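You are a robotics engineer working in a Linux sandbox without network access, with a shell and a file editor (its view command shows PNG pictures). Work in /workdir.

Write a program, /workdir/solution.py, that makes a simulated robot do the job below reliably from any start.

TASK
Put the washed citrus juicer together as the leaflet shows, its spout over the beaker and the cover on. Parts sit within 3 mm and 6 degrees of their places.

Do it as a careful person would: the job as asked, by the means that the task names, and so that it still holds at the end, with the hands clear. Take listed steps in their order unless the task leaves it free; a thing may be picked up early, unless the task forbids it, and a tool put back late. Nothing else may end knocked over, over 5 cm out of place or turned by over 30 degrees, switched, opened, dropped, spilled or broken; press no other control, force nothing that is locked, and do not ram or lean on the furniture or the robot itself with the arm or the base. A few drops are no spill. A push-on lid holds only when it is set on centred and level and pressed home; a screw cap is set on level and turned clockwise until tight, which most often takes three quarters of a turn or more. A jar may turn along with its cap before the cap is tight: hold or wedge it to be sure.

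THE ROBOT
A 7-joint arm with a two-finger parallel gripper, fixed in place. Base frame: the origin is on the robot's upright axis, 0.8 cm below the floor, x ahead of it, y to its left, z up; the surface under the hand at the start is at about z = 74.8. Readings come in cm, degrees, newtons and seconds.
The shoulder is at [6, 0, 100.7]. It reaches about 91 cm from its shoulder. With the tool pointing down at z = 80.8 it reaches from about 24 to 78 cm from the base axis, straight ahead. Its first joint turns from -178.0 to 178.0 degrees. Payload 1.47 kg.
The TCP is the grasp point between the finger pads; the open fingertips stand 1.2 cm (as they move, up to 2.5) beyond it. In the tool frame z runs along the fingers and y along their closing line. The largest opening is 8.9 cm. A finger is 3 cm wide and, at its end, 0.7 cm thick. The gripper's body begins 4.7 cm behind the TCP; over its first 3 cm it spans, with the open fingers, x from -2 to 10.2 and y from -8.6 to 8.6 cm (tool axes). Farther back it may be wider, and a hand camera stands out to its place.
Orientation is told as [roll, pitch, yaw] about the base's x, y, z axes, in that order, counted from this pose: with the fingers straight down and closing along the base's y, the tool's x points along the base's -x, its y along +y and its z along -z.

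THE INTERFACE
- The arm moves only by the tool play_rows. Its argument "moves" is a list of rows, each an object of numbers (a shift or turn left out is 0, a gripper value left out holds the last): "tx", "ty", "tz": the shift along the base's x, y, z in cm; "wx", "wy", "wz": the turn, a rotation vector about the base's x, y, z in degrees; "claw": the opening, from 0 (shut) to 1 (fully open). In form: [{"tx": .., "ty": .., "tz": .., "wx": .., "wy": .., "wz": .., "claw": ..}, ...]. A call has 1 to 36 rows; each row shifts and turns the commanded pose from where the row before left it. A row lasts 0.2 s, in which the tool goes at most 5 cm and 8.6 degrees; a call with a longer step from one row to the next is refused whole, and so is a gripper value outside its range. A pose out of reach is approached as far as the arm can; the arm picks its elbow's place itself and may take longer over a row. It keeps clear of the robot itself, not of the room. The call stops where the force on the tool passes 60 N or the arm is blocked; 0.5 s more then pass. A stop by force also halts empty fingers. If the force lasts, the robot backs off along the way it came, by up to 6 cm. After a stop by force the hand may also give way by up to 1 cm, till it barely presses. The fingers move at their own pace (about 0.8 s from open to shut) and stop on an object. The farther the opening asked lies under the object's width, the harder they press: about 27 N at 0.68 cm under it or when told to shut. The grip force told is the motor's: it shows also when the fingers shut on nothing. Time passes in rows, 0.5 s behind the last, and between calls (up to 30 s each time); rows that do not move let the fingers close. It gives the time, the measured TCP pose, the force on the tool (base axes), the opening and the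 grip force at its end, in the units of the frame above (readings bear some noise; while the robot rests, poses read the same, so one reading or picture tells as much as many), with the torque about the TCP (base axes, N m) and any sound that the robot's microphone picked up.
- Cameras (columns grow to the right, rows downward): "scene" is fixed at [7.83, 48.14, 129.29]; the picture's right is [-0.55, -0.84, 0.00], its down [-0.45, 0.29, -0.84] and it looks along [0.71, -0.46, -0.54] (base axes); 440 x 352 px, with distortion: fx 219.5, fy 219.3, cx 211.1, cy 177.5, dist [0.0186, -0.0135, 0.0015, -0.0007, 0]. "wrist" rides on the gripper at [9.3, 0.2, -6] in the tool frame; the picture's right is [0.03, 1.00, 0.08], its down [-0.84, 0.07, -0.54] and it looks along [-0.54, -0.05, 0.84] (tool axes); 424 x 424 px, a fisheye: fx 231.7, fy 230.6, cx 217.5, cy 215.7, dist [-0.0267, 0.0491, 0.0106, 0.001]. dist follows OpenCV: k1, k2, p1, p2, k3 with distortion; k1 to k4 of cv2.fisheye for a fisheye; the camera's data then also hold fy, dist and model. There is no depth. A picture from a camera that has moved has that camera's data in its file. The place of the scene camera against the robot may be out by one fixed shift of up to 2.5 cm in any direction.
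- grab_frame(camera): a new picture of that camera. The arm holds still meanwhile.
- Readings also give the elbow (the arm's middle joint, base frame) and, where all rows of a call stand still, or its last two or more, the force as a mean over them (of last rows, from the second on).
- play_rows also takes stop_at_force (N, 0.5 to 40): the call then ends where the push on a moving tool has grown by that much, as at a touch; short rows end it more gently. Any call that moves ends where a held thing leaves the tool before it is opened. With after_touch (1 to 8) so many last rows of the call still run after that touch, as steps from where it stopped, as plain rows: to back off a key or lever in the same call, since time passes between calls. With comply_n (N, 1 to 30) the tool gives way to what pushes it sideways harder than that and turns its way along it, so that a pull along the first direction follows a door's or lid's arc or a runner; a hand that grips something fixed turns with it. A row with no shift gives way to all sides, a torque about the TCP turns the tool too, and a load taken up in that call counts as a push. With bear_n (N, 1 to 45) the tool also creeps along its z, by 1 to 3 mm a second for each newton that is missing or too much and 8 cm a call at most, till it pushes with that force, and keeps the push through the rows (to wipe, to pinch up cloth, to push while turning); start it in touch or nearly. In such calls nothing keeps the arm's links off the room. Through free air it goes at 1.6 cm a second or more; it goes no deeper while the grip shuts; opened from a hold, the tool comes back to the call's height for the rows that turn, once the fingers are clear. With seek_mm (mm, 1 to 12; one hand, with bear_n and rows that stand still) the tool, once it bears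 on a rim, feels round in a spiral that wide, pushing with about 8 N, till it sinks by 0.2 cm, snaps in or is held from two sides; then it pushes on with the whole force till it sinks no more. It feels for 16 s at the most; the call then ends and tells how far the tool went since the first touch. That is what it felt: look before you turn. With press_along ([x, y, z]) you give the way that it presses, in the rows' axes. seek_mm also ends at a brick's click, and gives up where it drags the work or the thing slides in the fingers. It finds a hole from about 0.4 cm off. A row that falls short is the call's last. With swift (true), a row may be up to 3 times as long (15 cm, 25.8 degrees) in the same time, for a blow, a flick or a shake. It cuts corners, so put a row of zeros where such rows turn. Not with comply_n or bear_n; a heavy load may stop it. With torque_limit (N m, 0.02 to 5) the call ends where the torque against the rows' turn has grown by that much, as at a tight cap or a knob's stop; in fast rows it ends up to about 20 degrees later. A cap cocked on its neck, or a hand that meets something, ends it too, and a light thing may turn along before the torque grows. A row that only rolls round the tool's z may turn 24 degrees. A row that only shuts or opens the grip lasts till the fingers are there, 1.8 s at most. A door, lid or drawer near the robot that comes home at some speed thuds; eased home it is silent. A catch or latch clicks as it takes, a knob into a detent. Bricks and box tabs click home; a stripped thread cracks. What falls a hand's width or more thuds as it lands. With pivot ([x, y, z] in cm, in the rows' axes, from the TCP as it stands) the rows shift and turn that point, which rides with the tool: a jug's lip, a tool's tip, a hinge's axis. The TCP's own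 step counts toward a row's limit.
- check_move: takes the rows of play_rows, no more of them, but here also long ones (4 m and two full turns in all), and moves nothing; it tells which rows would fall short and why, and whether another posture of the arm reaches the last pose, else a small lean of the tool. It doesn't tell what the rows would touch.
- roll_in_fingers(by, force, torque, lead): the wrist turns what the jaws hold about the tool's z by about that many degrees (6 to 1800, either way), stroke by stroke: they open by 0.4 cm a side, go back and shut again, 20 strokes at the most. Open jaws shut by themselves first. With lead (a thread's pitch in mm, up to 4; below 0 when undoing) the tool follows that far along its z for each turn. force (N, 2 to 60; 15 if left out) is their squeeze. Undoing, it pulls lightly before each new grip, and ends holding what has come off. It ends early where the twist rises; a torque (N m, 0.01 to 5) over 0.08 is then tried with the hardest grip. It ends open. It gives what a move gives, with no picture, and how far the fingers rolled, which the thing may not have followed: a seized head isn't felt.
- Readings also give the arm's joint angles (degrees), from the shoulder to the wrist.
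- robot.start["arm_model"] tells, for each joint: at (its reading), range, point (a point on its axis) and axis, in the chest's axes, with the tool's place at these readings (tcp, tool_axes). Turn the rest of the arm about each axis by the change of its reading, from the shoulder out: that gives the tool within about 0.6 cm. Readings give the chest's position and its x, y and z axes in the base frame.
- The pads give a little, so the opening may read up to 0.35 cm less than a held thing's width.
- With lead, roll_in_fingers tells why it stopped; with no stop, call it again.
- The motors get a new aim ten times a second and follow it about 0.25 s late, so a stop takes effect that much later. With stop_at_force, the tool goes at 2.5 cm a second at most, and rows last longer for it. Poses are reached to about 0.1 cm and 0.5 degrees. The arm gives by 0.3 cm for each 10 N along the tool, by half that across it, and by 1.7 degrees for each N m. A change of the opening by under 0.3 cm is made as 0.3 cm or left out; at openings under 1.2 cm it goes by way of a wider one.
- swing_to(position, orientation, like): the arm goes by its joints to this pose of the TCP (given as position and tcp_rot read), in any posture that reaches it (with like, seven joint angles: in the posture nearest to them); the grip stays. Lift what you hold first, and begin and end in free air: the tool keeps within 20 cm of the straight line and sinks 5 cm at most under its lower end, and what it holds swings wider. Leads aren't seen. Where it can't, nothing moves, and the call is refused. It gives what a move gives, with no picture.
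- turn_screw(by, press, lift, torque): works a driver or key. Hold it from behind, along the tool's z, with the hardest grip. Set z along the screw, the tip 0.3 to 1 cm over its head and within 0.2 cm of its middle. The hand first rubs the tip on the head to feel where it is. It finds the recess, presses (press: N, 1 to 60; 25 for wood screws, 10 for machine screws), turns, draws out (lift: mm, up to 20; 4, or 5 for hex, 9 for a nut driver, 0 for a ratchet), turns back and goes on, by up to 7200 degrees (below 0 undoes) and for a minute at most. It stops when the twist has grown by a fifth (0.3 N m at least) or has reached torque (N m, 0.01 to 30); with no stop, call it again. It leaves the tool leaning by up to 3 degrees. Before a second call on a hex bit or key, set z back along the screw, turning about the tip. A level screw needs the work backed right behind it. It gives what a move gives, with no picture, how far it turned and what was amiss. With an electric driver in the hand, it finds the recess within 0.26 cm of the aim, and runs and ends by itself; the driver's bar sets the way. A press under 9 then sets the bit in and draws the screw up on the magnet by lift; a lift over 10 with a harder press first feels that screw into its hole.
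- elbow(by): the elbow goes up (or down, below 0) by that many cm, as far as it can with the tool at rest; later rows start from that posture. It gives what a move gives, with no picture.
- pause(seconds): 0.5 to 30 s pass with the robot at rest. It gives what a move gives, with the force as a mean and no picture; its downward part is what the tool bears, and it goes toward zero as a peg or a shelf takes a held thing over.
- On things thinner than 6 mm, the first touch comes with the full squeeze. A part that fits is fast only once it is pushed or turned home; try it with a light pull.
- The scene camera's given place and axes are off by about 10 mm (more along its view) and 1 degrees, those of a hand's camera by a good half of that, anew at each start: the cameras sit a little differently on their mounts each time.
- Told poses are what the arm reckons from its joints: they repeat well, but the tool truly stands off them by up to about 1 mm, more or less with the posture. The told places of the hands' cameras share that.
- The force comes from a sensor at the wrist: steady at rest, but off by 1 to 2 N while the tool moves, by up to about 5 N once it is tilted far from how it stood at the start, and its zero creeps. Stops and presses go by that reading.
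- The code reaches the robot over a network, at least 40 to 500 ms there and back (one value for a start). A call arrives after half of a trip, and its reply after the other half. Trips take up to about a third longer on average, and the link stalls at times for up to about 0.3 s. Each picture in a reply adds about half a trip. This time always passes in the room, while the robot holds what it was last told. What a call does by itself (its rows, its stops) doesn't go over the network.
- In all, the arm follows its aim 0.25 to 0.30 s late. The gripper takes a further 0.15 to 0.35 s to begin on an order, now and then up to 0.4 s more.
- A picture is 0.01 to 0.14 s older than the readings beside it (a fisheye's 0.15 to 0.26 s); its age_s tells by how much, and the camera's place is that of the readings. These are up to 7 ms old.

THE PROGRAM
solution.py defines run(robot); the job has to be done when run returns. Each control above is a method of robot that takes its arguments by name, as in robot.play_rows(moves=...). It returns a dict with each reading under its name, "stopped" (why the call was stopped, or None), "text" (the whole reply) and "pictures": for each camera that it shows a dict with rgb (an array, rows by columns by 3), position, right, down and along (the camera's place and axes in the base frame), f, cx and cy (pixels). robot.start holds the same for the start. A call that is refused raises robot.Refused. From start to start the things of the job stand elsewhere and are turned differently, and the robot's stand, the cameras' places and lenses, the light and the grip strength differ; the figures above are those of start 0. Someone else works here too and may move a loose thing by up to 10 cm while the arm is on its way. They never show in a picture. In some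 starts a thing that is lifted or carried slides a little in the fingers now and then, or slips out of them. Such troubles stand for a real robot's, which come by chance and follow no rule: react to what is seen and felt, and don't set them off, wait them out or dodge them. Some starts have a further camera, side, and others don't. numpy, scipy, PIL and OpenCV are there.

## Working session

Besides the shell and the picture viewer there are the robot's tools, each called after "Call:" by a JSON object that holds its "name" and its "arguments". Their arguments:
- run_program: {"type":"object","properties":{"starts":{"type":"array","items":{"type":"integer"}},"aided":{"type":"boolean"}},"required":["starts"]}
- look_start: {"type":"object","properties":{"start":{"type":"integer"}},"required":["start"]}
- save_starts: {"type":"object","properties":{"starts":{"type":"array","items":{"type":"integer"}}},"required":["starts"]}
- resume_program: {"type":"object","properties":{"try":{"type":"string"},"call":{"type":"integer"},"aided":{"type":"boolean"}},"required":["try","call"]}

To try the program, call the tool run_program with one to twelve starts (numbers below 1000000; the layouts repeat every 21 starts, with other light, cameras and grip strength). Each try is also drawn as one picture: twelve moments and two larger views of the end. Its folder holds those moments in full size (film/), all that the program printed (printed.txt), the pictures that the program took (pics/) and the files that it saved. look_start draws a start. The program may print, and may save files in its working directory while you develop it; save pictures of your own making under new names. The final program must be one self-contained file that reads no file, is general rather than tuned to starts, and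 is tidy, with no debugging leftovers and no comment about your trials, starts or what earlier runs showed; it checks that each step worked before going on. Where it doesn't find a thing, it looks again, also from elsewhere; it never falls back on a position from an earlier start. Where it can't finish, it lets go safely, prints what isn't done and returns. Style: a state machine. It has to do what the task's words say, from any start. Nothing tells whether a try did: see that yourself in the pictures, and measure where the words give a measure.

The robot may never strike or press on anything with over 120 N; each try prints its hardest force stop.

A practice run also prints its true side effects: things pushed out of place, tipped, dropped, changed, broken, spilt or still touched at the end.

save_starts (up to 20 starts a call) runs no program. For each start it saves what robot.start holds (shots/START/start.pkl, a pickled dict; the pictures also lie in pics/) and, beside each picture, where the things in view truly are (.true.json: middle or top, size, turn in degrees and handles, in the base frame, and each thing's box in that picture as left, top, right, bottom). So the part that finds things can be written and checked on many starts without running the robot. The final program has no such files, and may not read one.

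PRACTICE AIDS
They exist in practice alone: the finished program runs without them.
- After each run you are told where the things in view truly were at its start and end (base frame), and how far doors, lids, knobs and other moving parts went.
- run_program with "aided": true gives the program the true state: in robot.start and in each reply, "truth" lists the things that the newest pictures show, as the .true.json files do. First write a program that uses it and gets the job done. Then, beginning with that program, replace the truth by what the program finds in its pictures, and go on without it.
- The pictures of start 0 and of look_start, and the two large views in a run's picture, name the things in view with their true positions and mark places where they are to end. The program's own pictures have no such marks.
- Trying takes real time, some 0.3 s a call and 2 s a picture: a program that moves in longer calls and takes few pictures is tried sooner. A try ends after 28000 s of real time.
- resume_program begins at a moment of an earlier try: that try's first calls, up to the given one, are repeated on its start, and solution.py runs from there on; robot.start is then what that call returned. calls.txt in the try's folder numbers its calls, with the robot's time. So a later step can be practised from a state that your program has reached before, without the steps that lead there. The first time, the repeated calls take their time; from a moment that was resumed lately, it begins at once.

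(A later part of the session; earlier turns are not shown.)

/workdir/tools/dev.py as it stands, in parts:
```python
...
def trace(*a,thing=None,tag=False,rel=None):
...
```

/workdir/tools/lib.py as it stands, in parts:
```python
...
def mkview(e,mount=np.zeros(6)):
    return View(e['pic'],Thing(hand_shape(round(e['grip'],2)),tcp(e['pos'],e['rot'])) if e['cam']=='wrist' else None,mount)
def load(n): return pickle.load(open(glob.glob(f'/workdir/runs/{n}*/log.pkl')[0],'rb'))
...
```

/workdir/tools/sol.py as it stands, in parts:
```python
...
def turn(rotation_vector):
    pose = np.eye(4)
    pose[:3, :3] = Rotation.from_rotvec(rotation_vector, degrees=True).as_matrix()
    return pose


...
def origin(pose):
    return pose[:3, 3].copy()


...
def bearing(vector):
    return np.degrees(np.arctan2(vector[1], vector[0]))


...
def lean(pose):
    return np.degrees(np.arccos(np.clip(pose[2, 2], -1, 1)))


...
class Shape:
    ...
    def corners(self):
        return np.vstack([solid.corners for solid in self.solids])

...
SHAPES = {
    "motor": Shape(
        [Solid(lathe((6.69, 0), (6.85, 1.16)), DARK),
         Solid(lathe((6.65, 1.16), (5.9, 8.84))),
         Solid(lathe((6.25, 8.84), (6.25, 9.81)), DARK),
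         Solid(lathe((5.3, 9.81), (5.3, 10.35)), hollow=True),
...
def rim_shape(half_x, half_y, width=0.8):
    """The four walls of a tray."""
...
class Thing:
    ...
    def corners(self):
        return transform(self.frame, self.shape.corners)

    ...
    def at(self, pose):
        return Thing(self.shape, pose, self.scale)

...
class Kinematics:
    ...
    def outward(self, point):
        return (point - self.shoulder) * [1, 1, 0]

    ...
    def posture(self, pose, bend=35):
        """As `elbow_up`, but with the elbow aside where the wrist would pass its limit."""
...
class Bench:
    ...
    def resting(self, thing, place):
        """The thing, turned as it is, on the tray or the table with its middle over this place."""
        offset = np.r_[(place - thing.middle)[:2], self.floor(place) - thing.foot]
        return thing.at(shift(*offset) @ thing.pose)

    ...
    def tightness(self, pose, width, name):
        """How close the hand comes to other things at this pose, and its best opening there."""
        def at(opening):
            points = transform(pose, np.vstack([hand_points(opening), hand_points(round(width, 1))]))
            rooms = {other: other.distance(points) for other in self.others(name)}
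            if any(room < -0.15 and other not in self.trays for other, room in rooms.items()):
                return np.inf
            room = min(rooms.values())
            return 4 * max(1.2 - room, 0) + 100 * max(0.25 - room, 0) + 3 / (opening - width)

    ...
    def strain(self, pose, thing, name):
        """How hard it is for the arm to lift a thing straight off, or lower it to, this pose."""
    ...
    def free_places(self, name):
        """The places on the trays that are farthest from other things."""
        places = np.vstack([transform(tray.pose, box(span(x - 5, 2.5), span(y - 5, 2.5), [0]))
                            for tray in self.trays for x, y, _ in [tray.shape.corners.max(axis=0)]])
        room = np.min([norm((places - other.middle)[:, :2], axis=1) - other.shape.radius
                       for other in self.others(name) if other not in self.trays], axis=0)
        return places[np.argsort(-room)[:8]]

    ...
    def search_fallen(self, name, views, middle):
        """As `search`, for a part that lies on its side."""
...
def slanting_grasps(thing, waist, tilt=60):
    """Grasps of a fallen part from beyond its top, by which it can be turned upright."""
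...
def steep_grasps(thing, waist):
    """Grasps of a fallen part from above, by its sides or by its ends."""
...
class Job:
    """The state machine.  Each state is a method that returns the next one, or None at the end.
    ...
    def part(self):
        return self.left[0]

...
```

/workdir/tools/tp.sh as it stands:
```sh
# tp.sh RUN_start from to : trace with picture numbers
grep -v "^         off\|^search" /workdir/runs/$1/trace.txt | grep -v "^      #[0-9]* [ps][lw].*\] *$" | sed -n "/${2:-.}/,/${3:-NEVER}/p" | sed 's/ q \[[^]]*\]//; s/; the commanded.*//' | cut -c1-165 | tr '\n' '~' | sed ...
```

View /workdir/v/a.png

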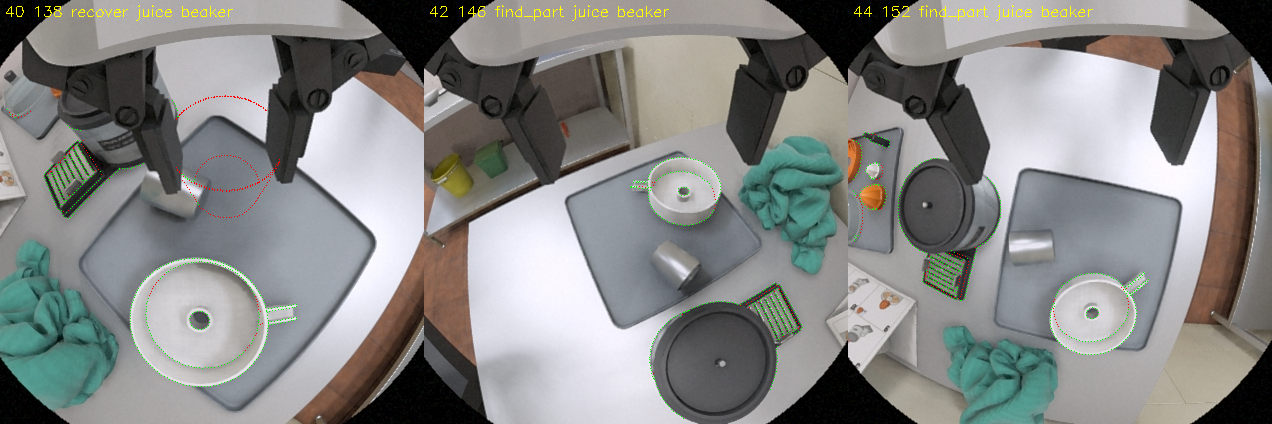

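```bash
cd /workdir && cat tools/lib.py | cut -c1-220; sed -n 92,305p src/b_shapes.py
```

```text
import sys,pickle,json,glob,time,os
sys.path.insert(0,'/workdir/tools')
src=''.join(open(f).read() for f in sorted(glob.glob('/workdir/src/[a-z]_*.py')))
open('/workdir/tools/sol.py','w').write(src.rstrip()+'\n')
from sol import *
np.set_printoptions(suppress=True,precision=2,linewidth=200)
def tcp(pos,rot):
    T=shift(*pos);T[:3,:3]=Rotation.from_euler('xyz',rot,degrees=True).as_matrix()@np.diag([-1.,1,-1]);return T
def true_thing(t,s):
    n=t['name'].replace('juicer ','');sh=SHAPES[n]
    T=shift(t['centre'][0],t['centre'][1],t['foot_top_z'][0])@turn(Z*t['yaw'])@shift(0,s*{'motor':4.3,'juice bowl':1.92}.get(n,0))
    return Thing(sh,T,s)
def mkview(e,mount=np.zeros(6)):
    return View(e['pic'],Thing(hand_shape(round(e['grip'],2)),tcp(e['pos'],e['rot'])) if e['cam']=='wrist' else None,mount)
def load(n): return pickle.load(open(glob.glob(f'/workdir/runs/{n}*/log.pkl')[0],'rb'))
def overlay(v,things,sc=1.5,others=(),aloft=False,text='',g=.7,crop=None,N=None):
    im=(255*(v.rgb[:,:,::-1]/255.)**g).astype(np.uint8)
    o=np.zeros(2);size=(int(im.shape[1]*sc),int(im.shape[0]*sc))
    if crop is not None:
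        uv=v.project(crop.corners);lo=np.maximum(uv.min(0),0);hi=np.minimum(uv.max(0),424);w=max((hi-lo).max()*1.25,40);o=(lo+hi)/2-w/2;sc=N/w;size=(N,N)
    im=cv2.warpAffine(im,np.array([[sc,0,-o[0]*sc],[0,sc,-o[1]*sc]]),size,flags=cv2.INTER_CUBIC)
    for t in things:
        for e in find_edges(t,[v],3,[x for x in others if x is not t],aloft):
            for p,w,off in zip((v.project(transform(t.frame,e.points))-o)*sc,e.strength,e.offsets):
                cv2.circle(im,(int(round(p[0])),int(round(p[1]))),1 if sc>1.2 else 0,(0,255,0) if w>.5 and abs(off)<1.3 else (0,0,255),-1)
    if v.hand: im=im[::-1,::-1].copy()
    cv2.putText(im,text,(4,16),0,.5,(0,255,255),1);return im
def sheet(ims,nc,fn='/workdir/v/a.png'):
    ims=list(ims);h=max(i.shape[0] for i in ims);w=max(i.shape[1] for i in ims)
    ims=[cv2.copyMakeBorder(i,0,h-i.shape[0],0,w-i.shape[1],0) for i in ims]
    while len(ims)%nc: ims.append(ims[0]*0)
    cv2.imwrite(fn,np.vstack([np.hstack(ims[i:i+nc]) for i in range(0,len(ims),nc)]))
def shot(s):
    d=pickle.load(open(f'/workdir/shots/{s}/start.pkl','rb'))
    T={t['name']:t for c in d['pictures'] for t in json.load(open(f'/workdir/shots/{s}/pics/000_{c}.true.json'))['things']}
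    sc=T['juicer motor']['size'][1]/22.2
    return d,{n.replace('juicer ',''):true_thing(t,sc) for n,t in T.items() if n.replace('juicer ','') in SHAPES}
def truths(e):
    T=e['truth'];sc=T['juicer motor']['size'][1]/22.2
    return {n.replace('juicer ',''):true_thing(t,sc) for n,t in T.items() if n.replace('juicer ','') in SHAPES}
def logs(n): return {int(f.split('start')[1].split('/')[0]):pickle.load(open(f,'rb')) for f in sorted(glob.glob(f'/workdir/runs/{n}*/log.pkl'),key=lambda f:int(f.split('start')[1].split('/')[0]))}
def trace(*a,**k): pass
import sol;sol.trace=trace
def known(e):
    T={n:Thing(SHAPES[n],*a) for n,a in e.get('things',{}).items()}
    if T:
        for k,n,p in e.get('est',[]):
            if k!='search':T[n]=Thing(SHAPES[n],p,T['motor'].scale)
        if e['load'] is not None:
            n=[p.name for p in PARTS if p.name not in e['seated']][0];T[n]=Thing(SHAPES[n],tcp(e['pos'],e['rot'])@e['load'],T['motor'].scale)
    return T
            hidden &= (self.faces[entries.argmax(axis=1), 2] < 0.99) | (leave < 0.99)
        return hit, hidden


@dataclass
class Shape:
    pieces: list
    period: int = 0         # the turn after which it looks the same; 0 for a round thing
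    rings: tuple = ()       # for the wide search: a tone, then (height, inner, outer radius)s
    proof: float = 0.58     # the support from which it counts as found in a search
    check: float = 0.45     # the support from which it counts as being where it is expected
    rests: tuple = ()       # the leans at which it can lie on its side

    @cached_property
    def solids(self):
        return [piece for piece in self.pieces if isinstance(piece, Solid)]

    @cached_property
    def corners(self):
        return np.vstack([solid.corners for solid in self.solids])

    @cached_property
    def height(self):
        return self.corners[:, 2].max()

    @cached_property
    def radius(self):
        return norm(self.corners[:, :2], axis=1).max()

    @cached_property
    def girth(self):
        """Half its width, without tongue or spout."""
        return self.corners[:, 0].max()


def reamer(profile, ribs, tone):
    """A dome with this profile along its ribs, on a round skirt."""
    dome = transform(turn(Z * 90), lathe(*profile, sides=ribs))
    return ([Solid(lathe((profile[0][0], 0), profile[0], sides=32), tone), Solid(dome, tone)]
            + [Line(dome[rib::ribs], EITHER, sight=26) for rib in range(ribs)])


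SHAFT_FLATS = 0.95          # the width of the shaft's hexagonal tip
SHAFT_PLAY = 24             # how far the shaft turns on the motor's stub, from stop to stop

SHAPES = {
    "motor": Shape(
        [Solid(lathe((6.69, 0), (6.85, 1.16)), DARK),
         Solid(lathe((6.65, 1.16), (5.9, 8.84))),
         Solid(lathe((6.25, 8.84), (6.25, 9.81)), DARK),
         Solid(lathe((5.3, 9.81), (5.3, 10.35)), hollow=True),
         Solid(lathe((0.45, 9.81), (0.45, 11.2), sides=6)),
         Solid(box((-4.29, 4.29), (-15.36, -7.08), (0, 1.18)), DARK, hollow=True),
         Solid(box((-4.29, 4.29), (-7.08, -5), (0, 0.61)), DARK)],
        360, (DARK, (8.8, 5.0, 7.2), (9.8, 5.0, 7.2)), 0.6, 0.42),
    "drip pan": Shape(
        [Solid(np.vstack([rounded(3.75, 3.75, 0.3, 0), rounded(3.85, 3.85, 0.51, 1.6)]),
               DARK, hollow=True),
         Patch(box((-3.39, 3.39), (-3.39, 3.39), (0.44,)), LIGHT)],
        90, (DARK, (0, 3.3, 5.8), (1, 4, 5.2), (1.5, 3.3, 5.8)), 0.68, 0.4),
    "drip grid": Shape(
        [Solid(box((-3.49, 3.49), (-3.3, 3.3), (0, 0.95))),
         Patch(box((-3.47, 3.47), (-3.27, 3.27), (1.0,)), EITHER)]
        + [Solid(box((3.22 * s, 3.49 * s), (-1.1, 1.1), (0.95, 2.63))) for s in (-1, 1)]
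        + [Patch(box((-3.2, 3.2), (y - 0.15, y + 0.15), (1.0,)), DARK)
           for y in np.linspace(-2.43, 2.43, 6)],
        180, (STRIPED, (1, 2.6, 5.6), (1, 1.3, 6.9)), 0.78, 0.8),
    "juice beaker": Shape(
        [Solid(lathe((2.3, 0), (2.56, 5.77)), EITHER, hollow=True),
         Patch(lathe((2.55, 5.8)), EITHER),
         Patch(lathe((2.51, 5.8)), DARK, sight=16),
         Patch(lathe((2.2, 0.2)), EITHER)],
        0, (EITHER, (5.8, 2.55, 3.5)), 0.55, 0.48, (87.4,)),
    "drive shaft": Shape(
        [Solid(lathe((0.83, 0), (0.83, 4.71), sides=24), DARK),
         Solid(lathe((0.5, 4.71), (0.5, 6.54), (0.43, 6.7), sides=12), DARK)],
        0, (DARK, *[(z, 0.3, 1.5) for z in (0.3, 1.7, 3.1, 4.5)], (6.5, 0, 1.2)), 0.6, 0.42, (90,)),
    "juice bowl": Shape(
        [Solid(lathe((6.12, 1.28), (6.12, 4.89)), LIGHT, hollow=True),
         Solid(lathe((4.85, 0), (4.85, 1.28), sides=24)),
         Solid(np.vstack([box((-0.8, 0.8), (-6,), (1.0, 1.95)),
                          box((-0.8, 0.8), (-9.8,), (0.13, 0.9))])),
         Patch(lathe((5.85, 1.47)), EITHER),
         Patch(lathe((0.97, 2.53), sides=24), DARK)]
        + [Patch(np.vstack([box((0.58 * s, 0.88 * s), (-5.9,), (2.05,)),
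                            box((0.58 * s, 0.88 * s), (-10.0,), (0.92,))]), LIGHT) for s in (-1, 1)],
        360, (LIGHT, (1.2, 5.6, 6.8), (4.9, 5.6, 6.8)), 0.46, 0.38),
    "pulp strainer": Shape(
        [Solid(lathe((5.69, 0), (5.69, 1.81)), ORANGE, hollow=True),
         Patch(lathe((1.33, 0.24), sides=24), HOLE)],
        0, (ORANGE, (0, 5.0, 6.5), (1.8, 5.0, 6.5)), 0.6, 0.5),
    "small reamer": Shape(
        reamer([(1.81, 1.12), (1.42, 2.03), (0.87, 2.87), (0.1, 3.34)], 6, LIGHT),
        60, (LIGHT, (0, 1.2, 2.4), (1.0, 1.2, 2.4), (2.9, 0, 1.4)), 0.53, rests=(122,)),
    "large reamer": Shape(
        reamer([(2.74, 1.1), (2.58, 2.15), (1.98, 3.37), (1.05, 4.39), (0.15, 4.82)], 8, ORANGE),
        45, (ORANGE, (0, 2.1, 3.4), (1.0, 2.1, 3.4), (3.4, 1.0, 2.4)), rests=(116, 130)),
    "dust cover": Shape(
        [Solid(lathe((1.12, 6.27), (1.21, 7.8), sides=24), DARK),
         Solid(lathe((6.12, 0.94), (5.96, 3.25), (3.47, 6.25)), EITHER),
         Solid(lathe((6.07, 0), (6.65, 0.9)), EITHER),
         Patch(lathe((3.47, 6.26)), LIGHT, sight=26)],
        0, (DARK, (6.5, 0.6, 1.8), (7.9, 0.6, 1.8)), 0.46, 0.32),
}

TRAY_FLOOR, TRAY_RIM = 0.37, 1.45       # heights above the table
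FULL_OPENING = 8.9


def tray_shape(half_x, half_y):
    return Shape([Solid(np.vstack([rounded(half_x - 0.5, half_y - 0.5, 1.7, 0),
                                   rounded(half_x - 0.2, half_y - 0.2, 2, TRAY_RIM)]), DARK)])


def rim_shape(half_x, half_y, width=0.8):
    """The four walls of a tray."""
    heights, walls = (0, TRAY_RIM), []
    for s in (-1, 1):
        walls += [Solid(box((s * half_x, s * (half_x - width)), (-half_y, half_y), heights)),
                  Solid(box((-half_x, half_x), (s * half_y, s * (half_y - width)), heights))]
    return Shape(walls)


def fingertip(opening):
    """How far the fingertips stand beyond the TCP; they swing on links of 5.5 cm."""
    return np.sqrt(5.5 ** 2 - (opening / 2 - 0.9) ** 2) - 3.0


@lru_cache(maxsize=None)
def hand_shape(opening):
    """The fingers, their links and the gripper's body, in the tool frame."""
    inner, tip = opening / 2, fingertip(opening)
    solids = [Solid(box((-2.1, 2.1), (-5.6, 5.6), (-14, -4.2)))]
    for s in (-1, 1):
        pad, back = s * inner, s * (inner + 0.81)
        solids += [Solid(np.vstack([box((-1.43, 1.43), (pad,), (tip - 3.72, tip - 0.11)),
                                    box((-1.50, 1.50), (pad + s * 0.23, back),
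                                        (tip - 3.72, tip - 0.10))]), DARK),
                   Solid(box((-1.6, 1.6), (pad + s * 0.4, pad + s * 0.95), (tip - 5, tip - 1.5))),
                   Solid(np.vstack([box((-1.6, 1.6), (pad, pad + s * 1.7), (tip - 3.8,)),
                                    box((-1.6, 1.6), (pad - s * 0.5, pad + s * 4.5), (tip - 6.2,)),
                                    box((-1.6, 1.6), (s * 1.5, pad + s * 4.5), (-7,))]))]
    return Shape(solids)


@lru_cache(maxsize=None)
def hand_points(opening):
    """Points on the lower and outer side of the hand, with its camera and wrist."""
    inner, tip = opening / 2, fingertip(opening)
    edge = ([(0, 0), (0.75, 0)] + [(1.5, up) for up in np.linspace(0.7, 3.7, 6)]
            + [(1.9, 4.4), (2.3, 4.75), (2.7, 5.1), (3.4, 5.6), (4.2, 6.2), (4.2, 7.5)])
    fingers = [(x, s * (inner + out), tip - up)
               for x in span(1.6, 0.8) for s in (-1, 1) for out, up in edge]
    return np.vstack([fingers, box(span(2, 1), span(5, 1), (-4.7,)),
                      lathe((3.5, -8), (4.6, -8), *[(5.6, -z) for z in range(8, 16)], sides=24),
                      box(9.5 + span(2, 1), span(3, 1), (-4.7,)), box((12.5,), span(3, 1), (-8,)),
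                      lathe((5.6, -17), (5.6, -20), (6, -23), (6, -26), sides=12)])


@dataclass(eq=False)
class Thing:
    shape: Shape
    pose: np.ndarray
    scale: float = 1.0

    @property
    def frame(self):
        """From the shape's nominal measures to the base frame."""
        return self.pose @ np.diag([self.scale] * 3 + [1.0])

    @property
    def corners(self):
        return transform(self.frame, self.shape.corners)

    @property
    def foot(self):
        return self.corners[:, 2].min()

    @property
    def top(self):
        return self.corners[:, 2].max()

    @property
    def middle(self):
        return transform(self.frame, Z * self.shape.height / 2)

    @property
    def size(self):
        """The radius of a ball about the middle that holds the thing."""
        return self.scale * np.hypot(self.shape.radius, self.shape.height / 2)

    @property
    def fallen(self):
        return lean(self.pose) > 45

    def at(self, pose):
        return Thing(self.shape, pose, self.scale)

    def joined(self, things):
        """This thing and those as one."""
        pieces = [replace(piece, corners=self.locate(transform(thing.frame, piece.corners)))
                  for thing in things for piece in thing.shape.pieces]
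        return Thing(replace(self.shape, pieces=self.shape.pieces + pieces), self.pose, self.scale)

    def locate(self, points):
        """From the base frame to the shape's nominal measures."""
        return transform(inv(self.frame), points)

    def distance(self, points):
        """How far the nearest of the points is from the thing, up to 3 cm."""
        near = self.locate(points[norm(points - self.middle, axis=1) < self.size + 3])
        return min(solid.distance(near).min(initial=3.0) for solid in self.shape.solids)
```

```bash
cd /workdir && cat >> tools/lib.py <<'EOF'
def mockjob(e,layout):
    d=pickle.load(open(f'/workdir/shots/{layout%21}/start.pkl','rb'))
    class R: start=d;Refused=KeyError
    j=Job(R);b=j.bench;b.mount=e['mount'];b.things={n:Thing(SHAPES[n],*a) for n,a in e['things'].items()};b.seated=list(e['seated'])
    b.trays=[Thing(rim_shape(*h),p) for p,h in e['trays']];b.explored=np.vstack([b.kinematics.shoulder]+[t.corners for t in list(b.things.values())+b.trays]);return j
EOF
cat > /tmp/t1.py <<'EOF'
import sys;sys.path.insert(0,'/workdir/tools')
from lib import *
L=load('040_start155');j=mockjob(L[44],155);b=j.bench
views=[mkview(e,b.mount) for e in L[42:45]]
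b.search_fallen('juice beaker',views,np.array([38.7,57.5,76]))
th=b.things['juice beaker'];n='juice beaker';print(th.middle,bearing(th.pose[:3,2]),bearing(b.kinematics.outward(th.middle)))
for g in list(slanting_grasps(th,j.part.waist))+list(steep_grasps(th,j.part.waist)):
    P=th.pose@g.pose;print(round(180-lean(P)),round(g.width,1),b.tightness(P,g.width,n),b.strain(P,th,n),b.kinematics.posture(P))
EOF
OMP_NUM_THREADS=1 python3 /tmp/t1.py
```

```text
Traceback (most recent call last):
  File "/tmp/t1.py", line 6, in <module>
    th=b.things['juice beaker'];n='juice beaker';print(th.middle,bearing(th.pose[:3,2]),bearing(b.kinematics.outward(th.middle)))
       ~~~~~~~~^^^^^^^^^^^^^^^^
KeyError: 'juice beaker'
```

```bash
cd /workdir && sed -i 's/np.array(\[38.7,57.5,76\])/np.array([40.7,56.5,76])/; s/^L=load/sol.trace=lambda *a,**k:print(*a)\nL=load/' /tmp/t1.py; OMP_NUM_THREADS=1 python3 /tmp/t1.py
```

```text
fallen juice beaker [0.4  0.41 0.5  0.52 0.71] [43.71 54.81 77.47] 87
[43.71 54.81 77.47] -28.933130159786142 55.467828394188984
60 5.4 (inf, np.float64(6.4)) inf None
60 5.4 (inf, np.float64(6.4)) inf None
60 5.4 (inf, np.float64(6.4)) inf None
60 5.4 (inf, np.float64(6.4)) inf None
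0 5.4 (np.float64(33.61150363515753), np.float64(7.4)) 0.17020853926151744 [56.19 49.84  0.   72.51  0.01 57.64 85.1 ]
0 5.4 (inf, np.float64(6.4)) 0.17020846199642733 [56.19 50.4   0.   72.64  0.01 56.95 85.1 ]
0 5.4 (np.float64(33.61150363515753), np.float64(7.4)) 0.16849295443374115 [55.33 50.06  0.   72.12  0.01 57.81 84.25]
0 5.4 (inf, np.float64(6.4)) 0.1684928740385087 [55.33 50.62  0.   72.25  0.01 57.12 84.25]
0 5.4 (np.float64(33.61150363515753), np.float64(7.4)) 0.16678250946395826 [54.48 50.32  0.   71.66  0.01 58.01 83.39]
0 5.4 (inf, np.float64(6.4)) 0.16678242586932993 [54.48 50.87  0.   71.79  0.01 57.32 83.39]
0 5.4 (np.float64(2.434873933468242), np.float64(7.4)) 0.1931234337197117 [ 54.52  50.32   0.    71.66  -0.    58.03 -96.56]
0 5.4 (np.float64(3.256229152706105), np.float64(7.4)) 0.19312309765028718 [ 54.52  50.87   0.    71.79  -0.    57.34 -96.56]
0 5.4 (np.float64(1.466749328251052), np.float64(7.4)) 0.19141286728338108 [ 55.38  50.06   0.    72.11  -0.    57.83 -95.7 ]
0 5.4 (np.float64(1.466749328251052), np.float64(7.4)) 0.19141253374476963 [ 55.38  50.62   0.    72.24  -0.    57.14 -95.7 ]
0 5.4 (np.float64(1.466749328251052), np.float64(7.4)) 0.1896972176175662 [ 56.24  49.84   0.    72.5   -0.    57.66 -94.85]
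0 5.4 (np.float64(1.466749328251052), np.float64(7.4)) 0.18969688662446532 [ 56.24  50.4    0.    72.63  -0.    56.97 -94.85]
0 6.1 (np.float64(30.223950258978494), np.float64(8.1)) 0.011428890831819728 [55.37 47.91  0.   76.18  0.01 55.92 -5.71]
0 6.1 (np.float64(32.43136456632374), np.float64(7.1)) 0.011428920284985792 [55.37 48.49  0.   76.29  0.01 55.22 -5.71]
0 6.1 (np.float64(4.525046418604315), np.float64(7.5)) 0.011258239363490248 [55.46 50.21  0.   72.09  0.01 57.7  -5.63]
0 6.1 (np.float64(5.059694851296283), np.float64(8.1)) 0.011258267341145257 [55.46 50.77  0.   72.21  0.01 57.02 -5.63]
0 6.1 (np.float64(2.45969485129626), np.float64(8.1)) 0.01109258056323705 [55.54 52.69  0.   67.66  0.01 59.65 -5.55]
0 6.1 (np.float64(4.0020787512591856), np.float64(8.1)) 0.011092607064099128 [55.54 53.24  0.   67.79  0.01 58.97 -5.55]
0 6.1 (np.float64(2.45969485129626), np.float64(8.1)) 2.5020000000000002 [ 60.36  52.84  -7.71  67.82   7.11  59.77 171.  ]
0 6.1 (np.float64(4.0020787512591856), np.float64(8.1)) 2.5020000000000002 [ 60.3   53.38  -7.6   67.95   7.1   59.09 171.  ]
0 6.1 (np.float64(4.525046418604322), np.float64(7.5)) 2.5020000000000002 [ 60.27  50.34  -7.27  72.24   6.6   57.81 171.  ]
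0 6.1 (np.float64(5.059694851296283), np.float64(8.1)) 2.5020000000000002 [ 60.2   50.9   -7.15  72.37   6.6   57.12 171.  ]
0 6.1 (np.float64(30.223950258978586), np.float64(8.1)) 2.5020000000000002 [ 60.16  48.02  -6.89  76.32   6.17  56.   171.  ]
0 6.1 (np.float64(32.431364566324106), np.float64(7.1)) 2.5020000000000002 [ 60.09  48.6   -6.77  76.44   6.17  55.31 171.  ]
```

```bash
cd /workdir && cat > /tmp/t2.py <<'EOF'
exec(open('/tmp/t1.py').read().split('for g in')[0])
S=list(slanting_grasps(th,j.part.waist));print(b.free_places(n),[(origin(t.pose),t.shape.corners.max(0)) for t in b.trays])
for p in b.free_places(n)[:3]:
  for h in range(0,360,60):
    g=b.resting(th.at(turn(Z*h)@turn(Y*87)),p);P=g.pose@S[0].pose
    print(p,h,round(b.tightness(P,5.4,n)[0],1),round(b.strain(P,g,n),1),b.kinematics.posture(P))
EOF
OMP_NUM_THREADS=1 python3 /tmp/t2.py
```

```text
fallen juice beaker [0.4  0.41 0.5  0.52 0.71] [43.71 54.81 77.47] 87
[43.71 54.81 77.47] -28.933130159786142 55.467828394188984
[[24.75 62.99 74.52]
 [26.48 61.18 74.52]
 [28.21 59.38 74.52]
 [31.67 55.77 74.52]
 [29.94 57.58 74.52]
 [26.55 64.72 74.52]
 [72.63 33.81 74.52]
 [28.28 62.91 74.52]] [(array([38.89, 62.7 , 74.52]), array([14.23, 14.2 ,  1.45])), (array([74.68, 19.81, 74.52]), array([14.28, 14.16,  1.45]))]
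[24.75 62.99 74.52] 0 inf inf None
[24.75 62.99 74.52] 60 40.7 inf None
[24.75 62.99 74.52] 120 44.1 inf None
[24.75 62.99 74.52] 180 33.4 94.1 [ 91.83  55.77   0.    78.12 -66.44  71.02 130.36]
[24.75 62.99 74.52] 240 44.2 inf [  76.25   35.78    0.    111.74 -150.85   29.88  162.43]
[24.75 62.99 74.52] 300 38.5 inf [  60.3    41.98    0.    103.01   95.55   48.79 -138.84]
[26.48 61.18 74.52] 0 inf inf None
[26.48 61.18 74.52] 60 36.9 inf None
[26.48 61.18 74.52] 120 44.1 inf None
[26.48 61.18 74.52] 180 33.3 83.2 [ 89.99  52.4    0.    84.18 -68.47  68.79 132.49]
[26.48 61.18 74.52] 240 4.3 inf [  74.03   34.11    0.    114.56 -155.43   30.37  165.54]
[26.48 61.18 74.52] 300 38.5 inf [  57.49   41.05    0.    104.63   93.72   50.39 -139.59]
[28.21 59.38 74.52] 0 inf inf None
[28.21 59.38 74.52] 60 inf inf None
[28.21 59.38 74.52] 120 44.1 inf None
[28.21 59.38 74.52] 180 33.3 72.3 [ 88.06  49.4    0.    89.58 -70.64  66.74 134.42]
[28.21 59.38 74.52] 240 4.3 inf [  71.69   32.56    0.    117.23 -160.01   30.95  168.53]
[28.21 59.38 74.52] 300 38.5 inf [  54.61   40.36    0.    105.87   91.71   52.06 -140.19]
```

```bash
cd /workdir && sed -n 75,229p src/c_vision.py; sed -n 285,373p src/c_vision.py
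```

```text
        light = cv2.GaussianBlur(self.light, (0, 0), blur)
        if tone in (ORANGE, HOLE):
            return 0.5 * cv2.GaussianBlur(self.channel(tone), (0, 0), blur) / light
        return -np.log(light) if tone == DARK else np.log(light)

    def feature(self, tone):
        """As `relative`, with images of edges and of stripes for the tones that have no sign."""
        if tone not in (EITHER, STRIPED):
            return self.relative(tone, 0.8)
        edges = np.hypot(*np.gradient(self.relative(LIGHT, 0.7)))
        if tone == EITHER:
            return 0.4 * np.log(cv2.GaussianBlur(edges, (0, 0), 1) + 0.01)
        stripes = cv2.morphologyEx(edges, cv2.MORPH_CLOSE, np.ones((3, 3)))
        return 0.2 * cv2.GaussianBlur(np.log(stripes + 0.03), (0, 0), 3)


@dataclass
class Outline:
    """The visible edges of a thing in one view; points and normals in the shape's frame."""
    points: np.ndarray
    normals: np.ndarray
    tones: np.ndarray
    share: float            # how much of the whole outline this is


def outline(thing, view, others=(), aloft=False):
    """Leaves out what is hidden, and edges between pieces of the same tone.

    A light thing is sure to be lighter than its surroundings only on the tray, not `aloft`.
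    """
    frame = thing.frame
    eye = thing.locate(view.eye)
    pieces = [piece for piece in thing.shape.pieces if piece.tone]
    rims = [piece.silhouette(eye) for piece in pieces]
    points, normals = (np.vstack(column) for column in zip(*rims))
    counts = [len(rim[0]) for rim in rims]
    owners, tones = np.repeat(pieces, counts), np.repeat([piece.tone for piece in pieces], counts)
    outer = np.repeat([isinstance(piece, Solid) for piece in pieces], counts)
    beside = points + normals * 0.011 * norm(points - eye, axis=1, keepdims=True)
    keep, unsure = np.ones(len(points), bool), outer & (tones == LIGHT) & aloft
    for solid in thing.shape.solids:
        merged = outer & (tones == solid.tone) & solid.meets(eye, beside)[0]
        keep &= ~(solid.meets(eye, points, -0.03)[1] | merged) | (owners == solid)
    whole = max(keep.sum(), 1)
    if keep.any():
        keep &= sample(view.usable, view.project(transform(frame, points))[None])[0] > 0.99
    sight = unit(thing.middle - view.eye)
    in_line = [other for other in others
               if norm(np.cross(other.middle - view.eye, sight)) < other.size + 2 * thing.size]
    for other in in_line + ([view.hand] if view.hand and thing.shape is not view.hand.shape else []):
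        into = inv(other.frame) @ frame
        for solid in other.shape.solids:
            hit, hidden = solid.meets(transform(into, eye), transform(into, points), 0.12)
            alike = hit & outer & (tones == solid.tone)
            unsure |= alike
            keep &= ~(hidden | alike & (other is view.hand))
    tones = np.where(unsure, EITHER, tones)
    return Outline(points[keep], normals[keep], tones[keep], keep.sum() / whole)


class Edges:
    """The edges of a view that lie within `window` pixels of an outline."""

    def __init__(self, thing, view, line, window):
        self.view, self.points = view, line.points
        pixels = view.project(transform(thing.frame, line.points))
        self.normals = unit(view.project(transform(thing.frame, line.points + 0.02 * line.normals))
                            - pixels)
        steps = span(window + 1, 0.25)
        across = pixels[:, None] + self.normals[:, None] * steps[:, None]
        along = (self.normals[:, ::-1] * [1, -1])[:, None]

        def falling(image, rows):
            strips = [sample(image, (across + k * along)[rows]) for k in span(1.5, 0.75)]
            return -4 * gaussian_filter1d(np.mean(strips, 0), 2.4, axis=1, order=1, mode="nearest")

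        slope = np.zeros(across.shape[:2])
        for tone in set(line.tones):
            rows = line.tones == tone
            slope[rows] = falling(view.channel(tone), rows)
            if tone == EITHER:
                slope[rows] = np.hypot(slope[rows], 0.6 * falling(view.orange, rows))
        best = (slope * np.exp(-0.5 * (steps / window) ** 2))[:, 3:-3].argmax(axis=1) + 3
        before, peak, after = (slope[np.arange(len(best)), best + k] for k in (-1, 0, 1))
        bend = np.minimum(before - 2 * peak + after, -1e-6)
        self.offsets = steps[best] + np.clip((before - after) / (8 * bend), -1, 1)
        self.pixels = pixels + self.normals * self.offsets[:, None]
        self.contrast = peak / sample(view.light, self.pixels[None], 255)[0]
        self.strength = np.clip((self.contrast - 0.012) / 0.035, 0, 1)
        self.nearness = np.exp(-(self.offsets / 1.5) ** 4)
        self.leverage = np.clip(abs(np.cross(line.points, line.normals)[:, 2]) - 0.45, 0, 1)

    def misfit(self, frame):
        return ((self.view.project(transform(frame, self.points)) - self.pixels) * self.normals).sum(1)


def find_edges(thing, views, window, others=(), aloft=False):
    lines = [(view, outline(thing, view, others, aloft)) for view in views]
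    return [Edges(thing, view, line, window) for view, line in lines if len(line.points) > 5]


def support(thing, views, others=(), aloft=False):
    """How well the pictures bear out that the thing is there, from 0 to 1."""
    found = find_edges(thing, views, 3, others, aloft)
    agreeing = sum(edges.strength @ edges.nearness for edges in found)
    return agreeing / (sum(len(edges.points) for edges in found) + 10)


def turn_evidence(thing, views, others=(), aloft=False):
    """Edges met less edges missed, among those that move when it turns about its upright."""
    return sum((np.tanh(edges.contrast / 0.1) * edges.nearness - 0.2) @ edges.leverage
               for edges in find_edges(thing, views, 2, others, aloft))


def best_turn(thing, views, others=(), aloft=False):
    """The thing, turned about its upright so that its spout or ribs match best."""
    trials = [thing.at(thing.pose @ turn(Z * angle)) for angle in range(thing.shape.period)]
    return max(trials, key=lambda trial: turn_evidence(trial, views, others, aloft), default=thing)


def refine(values, spread, measure, windows):
    """Robust Gauss-Newton steps on values expected within `spread` of zero; 0 holds one fixed.

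    measure(values, window) gives the edges' strengths and a function for their misfit.
    """
    free = np.flatnonzero(spread)
    prior = np.diag(1 / np.asarray(spread, float)[free] ** 2)
    for window in windows:
        strength, misfit = measure(values, window)
        if len(strength) < 10 or not len(free):
            break
        error = misfit(values)
        slopes = np.array([misfit(values + 1e-3 * np.eye(len(values))[i]) - error for i in free]) / 1e-3
        weighted = slopes * strength / (1 + (error / (0.3 * window)) ** 2)
        values[free] -= np.linalg.solve(weighted @ slopes.T + prior,
                                        weighted @ error + prior @ values[free])
    return values


def fit(thing, views, spread, others=(), aloft=False, axes=None, windows=(5, 3, 2, 2)):
    """Moves the thing onto its edges, by about `spread` (shifts, turns) along and about `axes`."""
    axes = shift(*origin(thing.pose)) if axes is None else axes
    if spread[5] and sum(edges.leverage.sum() for edges in find_edges(thing, views, 2, others)) < 12:
        spread = [*spread[:5], 0]

    def moved(values):
        return thing.at(axes @ motion(values) @ inv(axes) @ thing.pose)

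    def measure(values, window):
        found = find_edges(moved(values), views, window, others, aloft)
        return (np.concatenate([[]] + [edges.strength for edges in found]),
                lambda trial: np.concatenate([edges.misfit(moved(trial).frame) for edges in found]))

    return moved(refine(np.zeros(6), spread, measure, windows))

def ring_peaks(thing, views, reach, cell, allowed, others=()):
    """The likeliest places of an upright thing within `reach` of where it is thought to be."""
    tone, *slices = thing.shape.rings
    slices = np.array(slices) * thing.scale
    border = int(slices[:, 2].max() / cell) + 2
    steps = span(reach + border * cell, cell)
    plane = origin(thing.pose) + steps[:, None, None] * X + steps[:, None] * Y

    def shifted(array, offset=(0, 0)):
        i, j = border + np.round(np.asarray(offset[:2]) / cell).astype(int)
        return array[i:i + len(steps) - 2 * border, j:j + len(steps) - 2 * border]

    places = shifted(plane)
    total, weight = np.zeros(places.shape[:2]), np.full(places.shape[:2], 8.0)
    for view in views:
        image = view.beside(view.feature(tone), others)
        maps = [sample(image, view.project(plane + Z * z), np.nan) for z in slices[:, 0]]
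        height = view.eye[2] - thing.foot
        for way in map(direction, np.arange(0, 360, 22.5)):
            ahead = ((places - view.eye) @ way).astype(np.float32)
            shadows = [(ahead + np.float32((inner + outer) / 2)) * np.float32(height / (height - z))
                       for z, inner, outer in slices]
            longest = np.max(shadows, axis=0)
            for (_, inner, outer), level, shadow in zip(slices, maps, shadows):
                drop = shifted(level, way * inner) - shifted(level, way * outer)
                on_outline = (shadow > longest - 0.4) & np.isfinite(drop)
                total += np.where(on_outline, np.tanh(drop / 0.35), 0)
                weight += on_outline
    score = np.where(allowed(places), total / weight, 0)
    peaks = (score == maximum_filter(score, int(3 / cell))) & (score > 0.08)
    return places[peaks][np.argsort(-score[peaks])]


def home_in(thing, views, reach, step, others=(), turns=(0,), rise=0.1, aloft=False):
    """Scans about a thing's rough place, at these turns about the upright, and fits it."""
    poses = [about(origin(thing.pose), turn(Z * angle)) @ thing.pose for angle in turns]
    shifts = box(span(reach, step), span(reach, step), span(rise, 1.0))
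    thing = scan(thing, views, poses, shifts, step, others, aloft)
    return fit(thing, views, [1, 1, rise, 0, 0, 10 if len(turns) > 1 else 0], others, aloft)


def search_tray(views, contents, table):
    """The rim of the tray that holds these things: the innermost dark rectangle round them."""
    middle = np.r_[np.mean([origin(thing.pose) for thing in contents], axis=0)[:2], table]
    depths, along = np.arange(4, 26, 0.2), span(9, 1)
    images = [view.beside(view.relative(DARK, 1), contents) for view in views]

    def side(angle):
        way = direction(angle)
        points = (middle + Z * TRAY_RIM / 2 + depths[:, None, None] * way
                  + along[:, None] * direction(angle + 90))
        level = np.hstack([sample(image, view.project(points), np.nan)
                           for view, image in zip(views, images)])
        drop = np.tanh((level[:-4] - level[4:]) / 0.12)
        score = np.nansum(drop, axis=1) / (np.isfinite(drop).sum(axis=1) + 4)
        score[depths[2:-2] < max((origin(thing.pose) - middle) @ way + 0.8 * thing.shape.girth
                                 for thing in contents)] = 0
        peaks = (score == maximum_filter(score, 9)) & (score >= 0.45 * score.max())
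        return score.max(), depths[2 + peaks.argmax()]

    scores, distances = np.transpose([side(angle) for angle in range(360)])
    angle = scores.reshape(4, 90).sum(axis=0).argmax()
    ahead, behind = distances[angle::90].reshape(2, 2)
    pose, half = shift(*middle) @ turn(Z * angle) @ shift(*(ahead - behind) / 2), (ahead + behind) / 2

    def changed(values):
        return Thing(tray_shape(*half + values[6:]), pose @ motion(values))

    def measure(values, window):
        found = find_edges(changed(values), views, window, contents)

        def misfit(trial):
            frame = pose @ motion(trial) @ np.diag([*(half + trial[6:]) / (half + values[6:]), 1, 1])
            return np.concatenate([edges.misfit(frame) for edges in found])
        return np.concatenate([[]] + [edges.strength for edges in found]), misfit

    values = refine(np.zeros(8), [1, 1, 0, 0, 0, 3, 1, 1], measure, (6, 4, 2))
    return Thing(rim_shape(*half + values[6:]), pose @ motion(values))


def rough_mount(views):
    """The shift of the camera on its mount that brings the fingers to where they are seen."""
    found = []
    for view in views:
        shifts = box(*[span(1.8, 0.2)] * 3) @ view.hand.pose[:3, :3].T
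        seen = scan(view.hand, [view], [view.hand.pose], shifts, 0.2)
        found.append(origin(inv(seen.pose) @ view.hand.pose))
    return np.r_[np.median(found, axis=0), 0, 0, 0]
```

```bash
cd /workdir && sh tools/tp.sh 040_start156 "STATE carry drip pan" "STATE recover" 200 | grep -v "  off" | head -60
```

```text
STATE carry drip pan
[14] load [0.61 0.77 0.81] [ 0.16 -0.02 -0.01] | err [0.15 0.   0.13] tool [-0.05 -0.14] yaw -0.7 tilt 2/0
[15] load [0.65 0.7  0.7 ] [0.09 0.03 0.11] | err [0.09 0.1  0.38] tool [ 0.13 -0.03] yaw -0.7 tilt 0/2
juicer 0.9 [-0.    0.02  0.  ] | err [-0.01 -0.    0.02] tool [-0.01 -0.  ] yaw -0.3 tilt 0/0
STATE fit_in drip pan
[16] load [0.65 0.69 0.69] [0.02 0.09 0.1 ] | err [0.13 0.22 0.38] tool [ 0.23 -0.1 ] yaw -0.9 tilt 0/2
      #49 play_ t96 [66.54, 9.61, 78.46] [2.2, 0.1, -148.6] F [-0.8, 0.0, 1.4] T [-0.02, -0.01, 0.0] w 0.27 24.8 stopped in row 3: TOUCH
gap drip pan 1.02 [0. 0. 0.] False | err [0.09 0.19 0.46] tool [ 0.18 -0.1 ] yaw -0.5 tilt 0/2 | TRUE rel [ -0.18 -11.05   1.23] yaw 0.0
      #50 play_ t99 [66.67, 9.6, 77.86] [3.3, 0.3, -148.5] F [-0.2, 0.1, 0.9] T [-0.07, -0.05, 0.02] w 0.27 24.5 stopped in row 3: it sank and bears again, or is hel
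      #51 play_ t101 [66.72, 9.62, 77.87] [3.3, 0.4, -148.6] F [-0.6, 0.4, 0.6] T [-0.12, -0.06, -0.01] w 0.27 24.5 stopped in row 3: TOUCH
gap drip pan 0.55 [0. 0. 0.] True | err [0.11 0.16 0.45] tool [ 0.19 -0.06] yaw -0.5 tilt 1/4 | TRUE rel [ -0.28 -11.21   0.76] yaw 0.0
      #53 play_ t104 [66.72, 9.35, 78.42] [2.1, -0.1, -148.6] F [-0.4, 0.3, 0.8] T [-0.05, -0.01, -0.01] w 0.27 25.2 stopped in row 3: TOUCH
gap drip pan 0.98 [0.   0.25 0.  ] False | err [0.06 0.23 0.41] tool [ 0.17 -0.15] yaw -0.5 tilt 0/2 | TRUE rel [ -0.52 -11.07   1.23] yaw 0.0
      #54 play_ t107 [66.77, 9.44, 77.89] [2.9, 0.3, -148.6] F [-0.6, -0.1, 0.9] T [-0.11, -0.07, -0.02] w 0.32 25.4 stopped in row 3: it sank and bears again, or is
      #55 play_ t109 [66.81, 9.48, 77.88] [2.9, 0.3, -148.5] F [-0.6, 0.3, 1.0] T [-0.12, -0.08, -0.01] w 0.32 25.6 stopped in row 4: TOUCH
gap drip pan 0.52 [0.   0.25 0.  ] True | err [0.1  0.24 0.43] tool [ 0.21 -0.13] yaw -0.4 tilt 1/4 | TRUE rel [ -0.49 -11.2    0.76] yaw 0.0
      #57 play_ t112 [66.63, 9.79, 77.88] [2.4, 0.4, -148.7] F [-0.7, 0.0, 1.0] T [-0.08, -0.09, -0.01] w 0.32 25.1 stopped in row 7: TOUCH
gap drip pan 0.47 [-0.22 -0.13  0.  ] False | err [0.1  0.17 0.39] tool [ 0.17 -0.08] yaw -0.6 tilt 0/4 | TRUE rel [ -0.07 -11.23   0.76] yaw 0.0
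      #58 play_ t130 [66.16, 10.14, 77.87] [1.9, 0.4, -147.6] F [-0.3, -2.9, 2.8] T [-0.1, -0.02, -0.04] w 0.27 24.2  {'the tool went since the first touch': [-0.51,
      #59 play_ t131 [66.15, 10.15, 77.87] [1.8, 0.3, -147.5] F [-1.1, -2.8, 1.7] T [-0.04, -0.14, -0.02] w 0.27 25.7 stopped in row 1: TOUCH
gap drip pan 0.41 [-0.22 -0.13  0.  ] True | err [0.06 0.2  0.34] tool [ 0.16 -0.12] yaw -0.4 tilt 0/2 | TRUE rel [  0.18 -11.35   0.76] yaw 0.0
      #61 play_ t134 [66.36, 9.78, 77.89] [2.4, 0.1, -148.7] F [-0.6, 0.2, 1.3] T [-0.07, -0.17, 0.01] w 0.32 25.2 stopped in row 7: TOUCH
gap drip pan 0.47 [ 0.22 -0.13  0.  ] False | err [0.11 0.25 0.4 ] tool [ 0.23 -0.14] yaw -0.6 tilt 0/4 | TRUE rel [ -0.47 -11.12   0.76] yaw -2.0
      #62 play_ t152 [66.39, 10.14, 77.86] [2.0, 0.0, -148.6] F [-0.3, 0.5, 3.9] T [-0.11, 0.07, -0.01] w 0.27 24.9  {'the tool went since the first touch': [0.01, 0
      #63 play_ t153 [66.35, 10.15, 77.86] [2.0, 0.0, -148.6] F [-0.6, 0.0, 0.9] T [0.0, -0.09, 0.01] w 0.27 25.1 stopped in row 3: TOUCH
gap drip pan 0.41 [ 0.22 -0.13  0.  ] True | err [0.09 0.24 0.35] tool [ 0.2  -0.14] yaw -0.5 tilt 0/2 | TRUE rel [  0.07 -11.17   0.76] yaw -1.0
TROUBLE fit_in the drip pan does not go home
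STATE recover drip pan
STATE carry drip pan
[21] load [0.8  0.88 0.87] [-0.04  0.11 -0.15] | err [ 0.13 -0.01  0.08] tool [-0.03 -0.12] yaw -0.3 tilt 2/0
[22] load [0.69 0.69 0.74] [-0.03 -0.05  0.  ] | err [ 0.06 -0.03  0.23] tool [ 0.06 -0.03] yaw -0.3 tilt 0/2
juicer 0.87 [-0.01  0.03  0.  ] | err [-0.01  0.02  0.02] tool [-0.02  0.  ] yaw -0.2 tilt 0/0
STATE fit_in drip pan
[23] load [0.78 0.75 0.79] [ 0.01 -0.03  0.  ] | err [ 0.13 -0.02  0.26] tool [ 0.09 -0.09] yaw -0.3 tilt 0/2
juicer 0.75 [-0.06  0.15  0.  ] | err [-0.07  0.15  0.02] tool [-0.17 -0.02] yaw -0.0 tilt 0/0
      #85 play_ t189 [71.83, 8.97, 78.43] [2.0, -0.1, 122.4] F [-0.3, 0.3, 0.5] T [-0.02, -0.08, -0.01] w 0.27 25.1 stopped in row 4: TOUCH
gap drip pan 0.84 [0. 0. 0.] False | err [ 0.09 -0.03  0.27] tool [ 0.07 -0.05] yaw -0.3 tilt 0/2 | TRUE rel [  0.15 -11.22   1.23] yaw 0.0
      #86 play_ t195 [71.96, 8.93, 77.85] [2.6, 0.1, 122.2] F [0.0, -0.2, 0.2] T [-0.03, -0.05, -0.01] w 0.27 24.3 stopped in row 3: it sank and bears again, or is h
      #87 play_ t196 [71.96, 8.93, 77.85] [2.6, 0.1, 122.2] F [-0.4, 0.0, 0.5] T [-0.03, -0.07, -0.01] w 0.27 24.6 stopped in row 3: TOUCH
gap drip pan 0.31 [0. 0. 0.] True | err [ 0.09 -0.09  0.24] tool [ 0.12 -0.02] yaw -0.5 tilt 1/3 | TRUE rel [  0.1  -11.3    0.76] yaw 0.0
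      #89 play_ t199 [71.59, 8.84, 78.42] [2.1, 0.1, 122.7] F [-0.4, 0.0, 0.8] T [0.02, -0.05, 0.0] w 0.27 24.8 stopped in row 4: TOUCH
gap drip pan 0.83 [0.   0.25 0.  ] False | err [ 0.06 -0.09  0.27] tool [0.11 0.01] yaw -1.0 tilt 0/2 | TRUE rel [  0.17 -11.01   1.23] yaw 1.0
      #90 play_ t204 [71.66, 8.77, 77.87] [2.9, 0.3, 122.8] F [-0.6, 0.0, 0.9] T [-0.03, 0.0, 0.0] w 0.32 24.9 stopped in row 3: it sank and bears again, or is held 
      #91 play_ t205 [71.69, 8.79, 77.86] [2.9, 0.3, 122.8] F [-0.3, -0.1, 1.0] T [0.0, 0.04, 0.0] w 0.32 25.4 stopped in row 4: TOUCH
gap drip pan 0.35 [0.   0.25 0.  ] True | err [ 0.03 -0.08  0.27] tool [0.08 0.03] yaw -0.9 tilt 1/4 | TRUE rel [  0.04 -11.04   0.76] yaw 1.0
      #93 play_ t208 [72.07, 8.86, 78.45] [2.2, 0.4, 122.8] F [-0.3, -0.1, 0.4] T [0.0, -0.06, 0.0] w 0.27 24.6 stopped in row 4: TOUCH
gap drip pan 0.88 [-0.22 -0.13  0.  ] False | err [ 0.05 -0.09  0.31] tool [0.11 0.02] yaw -0.9 tilt 0/3 | TRUE rel [ -0.08 -11.41   1.23] yaw 1.0
      #94 play_ t213 [71.92, 8.92, 77.86] [2.6, 0.2, 122.6] F [-0.4, -0.1, 0.8] T [-0.02, -0.08, -0.01] w 0.27 24.9 stopped in row 3: it sank and bears again, or is 
      #95 play_ t214 [71.93, 8.89, 77.86] [2.6, 0.2, 122.6] F [-0.5, -0.1, 0.7] T [-0.02, -0.06, -0.02] w 0.27 24.9 stopped in row 3: TOUCH
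gap drip pan 0.32 [-0.22 -0.13  0.  ] True | err [ 0.08 -0.05  0.25] tool [ 0.09 -0.02] yaw -1.1 tilt 1/3 | TRUE rel [  0.02 -11.25   0.76] yaw 1.0
      #97 play_ t217 [71.91, 9.23, 78.44] [1.9, 0.2, 122.6] F [-0.3, 0.1, 0.6] T [-0.03, -0.06, -0.01] w 0.27 24.7 stopped in row 4: TOUCH
gap drip pan 0.84 [ 0.22 -0.13  0.  ] False | err [ 0.09 -0.09  0.18] tool [ 0.13 -0.02] yaw -1.1 tilt 0/2 | TRUE rel [  0.34 -11.45   1.33] yaw 1.0
      #98 play_ t228 [71.97, 8.85, 77.83] [2.8, 0.2, 121.7] F [-0.3, 0.0, 1.4] T [-0.09, 0.02, -0.03] w 0.32 24.9 stopped in row 3: it sank and bears again, or is he
      #99 play_ t229 [72.01, 8.87, 77.82] [2.6, 0.2, 121.7] F [-0.4, 0.0, 0.7] T [0.03, -0.07, 0.0] w 0.27 24.7 stopped in row 4: TOUCH
gap drip pan 0.28 [ 0.22 -0.13  0.  ] True | err [ 0.02 -0.02  0.21] tool [0.03 0.  ] yaw -1.0 tilt 1/3 | TRUE rel [ -0.01 -11.12   0.76] yaw 0.0
STATE square_up drip pan
STATE let_go drip pan
STATE inspect drip pan
[24] juicer 0.89 [0.2  0.01 0.  ] | err [-0.04 -0.01  0.02] tool [-0.01  0.04] yaw 0.3 tilt 0/0
placed drip pan 1 0.71 [-0.11 -0.05] -0.9 1.7 | err [ 0.04 -0.   -0.06] tool [ 0.02 -0.04] yaw -0.8 tilt 0/0 | TRUE rel [ -0.01 -11.12   0.76] yaw 0.0
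```

```bash
cd /workdir && cat > tools/gp.py <<'EOF'
import sys,glob,re,numpy as np,collections
D=collections.defaultdict(list)
for r in sys.argv[1:]:
  for f in sorted(glob.glob(f'/workdir/runs/{r}*/trace.txt')):
    L=open(f).read().split('\n');G=[]
    for l in L:
        m=re.match(r'gap ([a-z ]+) (-?[\d.]+) \[.*?\] (\w+) \| err \[(.*?)\].*TRUE rel \[(.*?)\]',l)
        if m:G.append((m[1],float(m[2]),float(m[4].split()[2]),float(m[5].split()[2])))
        if l.startswith('STATE square_up') and G:
            D[G[-1][0]].append((G[-1][1],G[-1][2],len(G),int(f.split('start')[1].split('/')[0]),min([g[1] for g in G if g[3]>G[-1][3]+0.3],default=9)));G=[]
for n,v in D.items():
    v=np.array(v);print(n,'gap pct',np.round(np.percentile(v[:,0],[0,10,50,90,100]),2),'errz',np.round(np.percentile(v[:,1],[0,50,100]),2),'tries',dict(collections.Counter(v[:,2].astype(int).tolist())),'min gap not home',np.sort(v[:,4])[:4],[int(x[3]) for x in v if x[2]>2])
EOF
python3 tools/gp.py 034 035 040
```

```text
drip pan gap pct [-0.11 -0.01  0.09  0.24  0.28] errz [-0.24  0.03  0.21] tries {2: 12, 4: 2, 1: 16, 17: 1, 16: 1} min gap not home [0.45 0.54 0.6  0.6 ] [126, 130, 156, 157]
drip grid gap pct [-0.02  0.    0.05  0.09  0.13] errz [-0.18  0.01  0.19] tries {1: 14, 2: 17} min gap not home [1.04 1.31 1.32 1.34] []
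juice beaker gap pct [-0.06 -0.01  0.03  0.09  0.11] errz [-0.16  0.01  0.18] tries {1: 29} min gap not home [9. 9. 9. 9.] []
drive shaft gap pct [-0.54 -0.02  0.03  0.07  0.09] errz [-0.58 -0.01  0.15] tries {1: 27, 2: 2} min gap not home [0.77 1.13 9.   9.  ] []
juice bowl gap pct [-0.08 -0.05  0.    0.12  0.23] errz [-0.15 -0.    0.32] tries {1: 30} min gap not home [9. 9. 9. 9.] []
pulp strainer gap pct [-0.04  0.    0.04  0.13  0.18] errz [-0.15  0.04  0.13] tries {1: 28} min gap not home [9. 9. 9. 9.] []
small reamer gap pct [-0.05 -0.04  0.01  0.08  0.11] errz [-0.14  0.    0.09] tries {1: 28} min gap not home [9. 9. 9. 9.] []
large reamer gap pct [-0.04 -0.03  0.01  0.05  0.08] errz [-0.08 -0.03  0.09] tries {1: 28} min gap not home [9. 9. 9. 9.] []
dust cover gap pct [0.01 0.07 0.15 0.34 0.4 ] errz [-0.04  0.06  0.41] tries {1: 29, 4: 1, 2: 1, 3: 1} min gap not home [0.84 0.88 1.18 9.  ] [138, 141]
```

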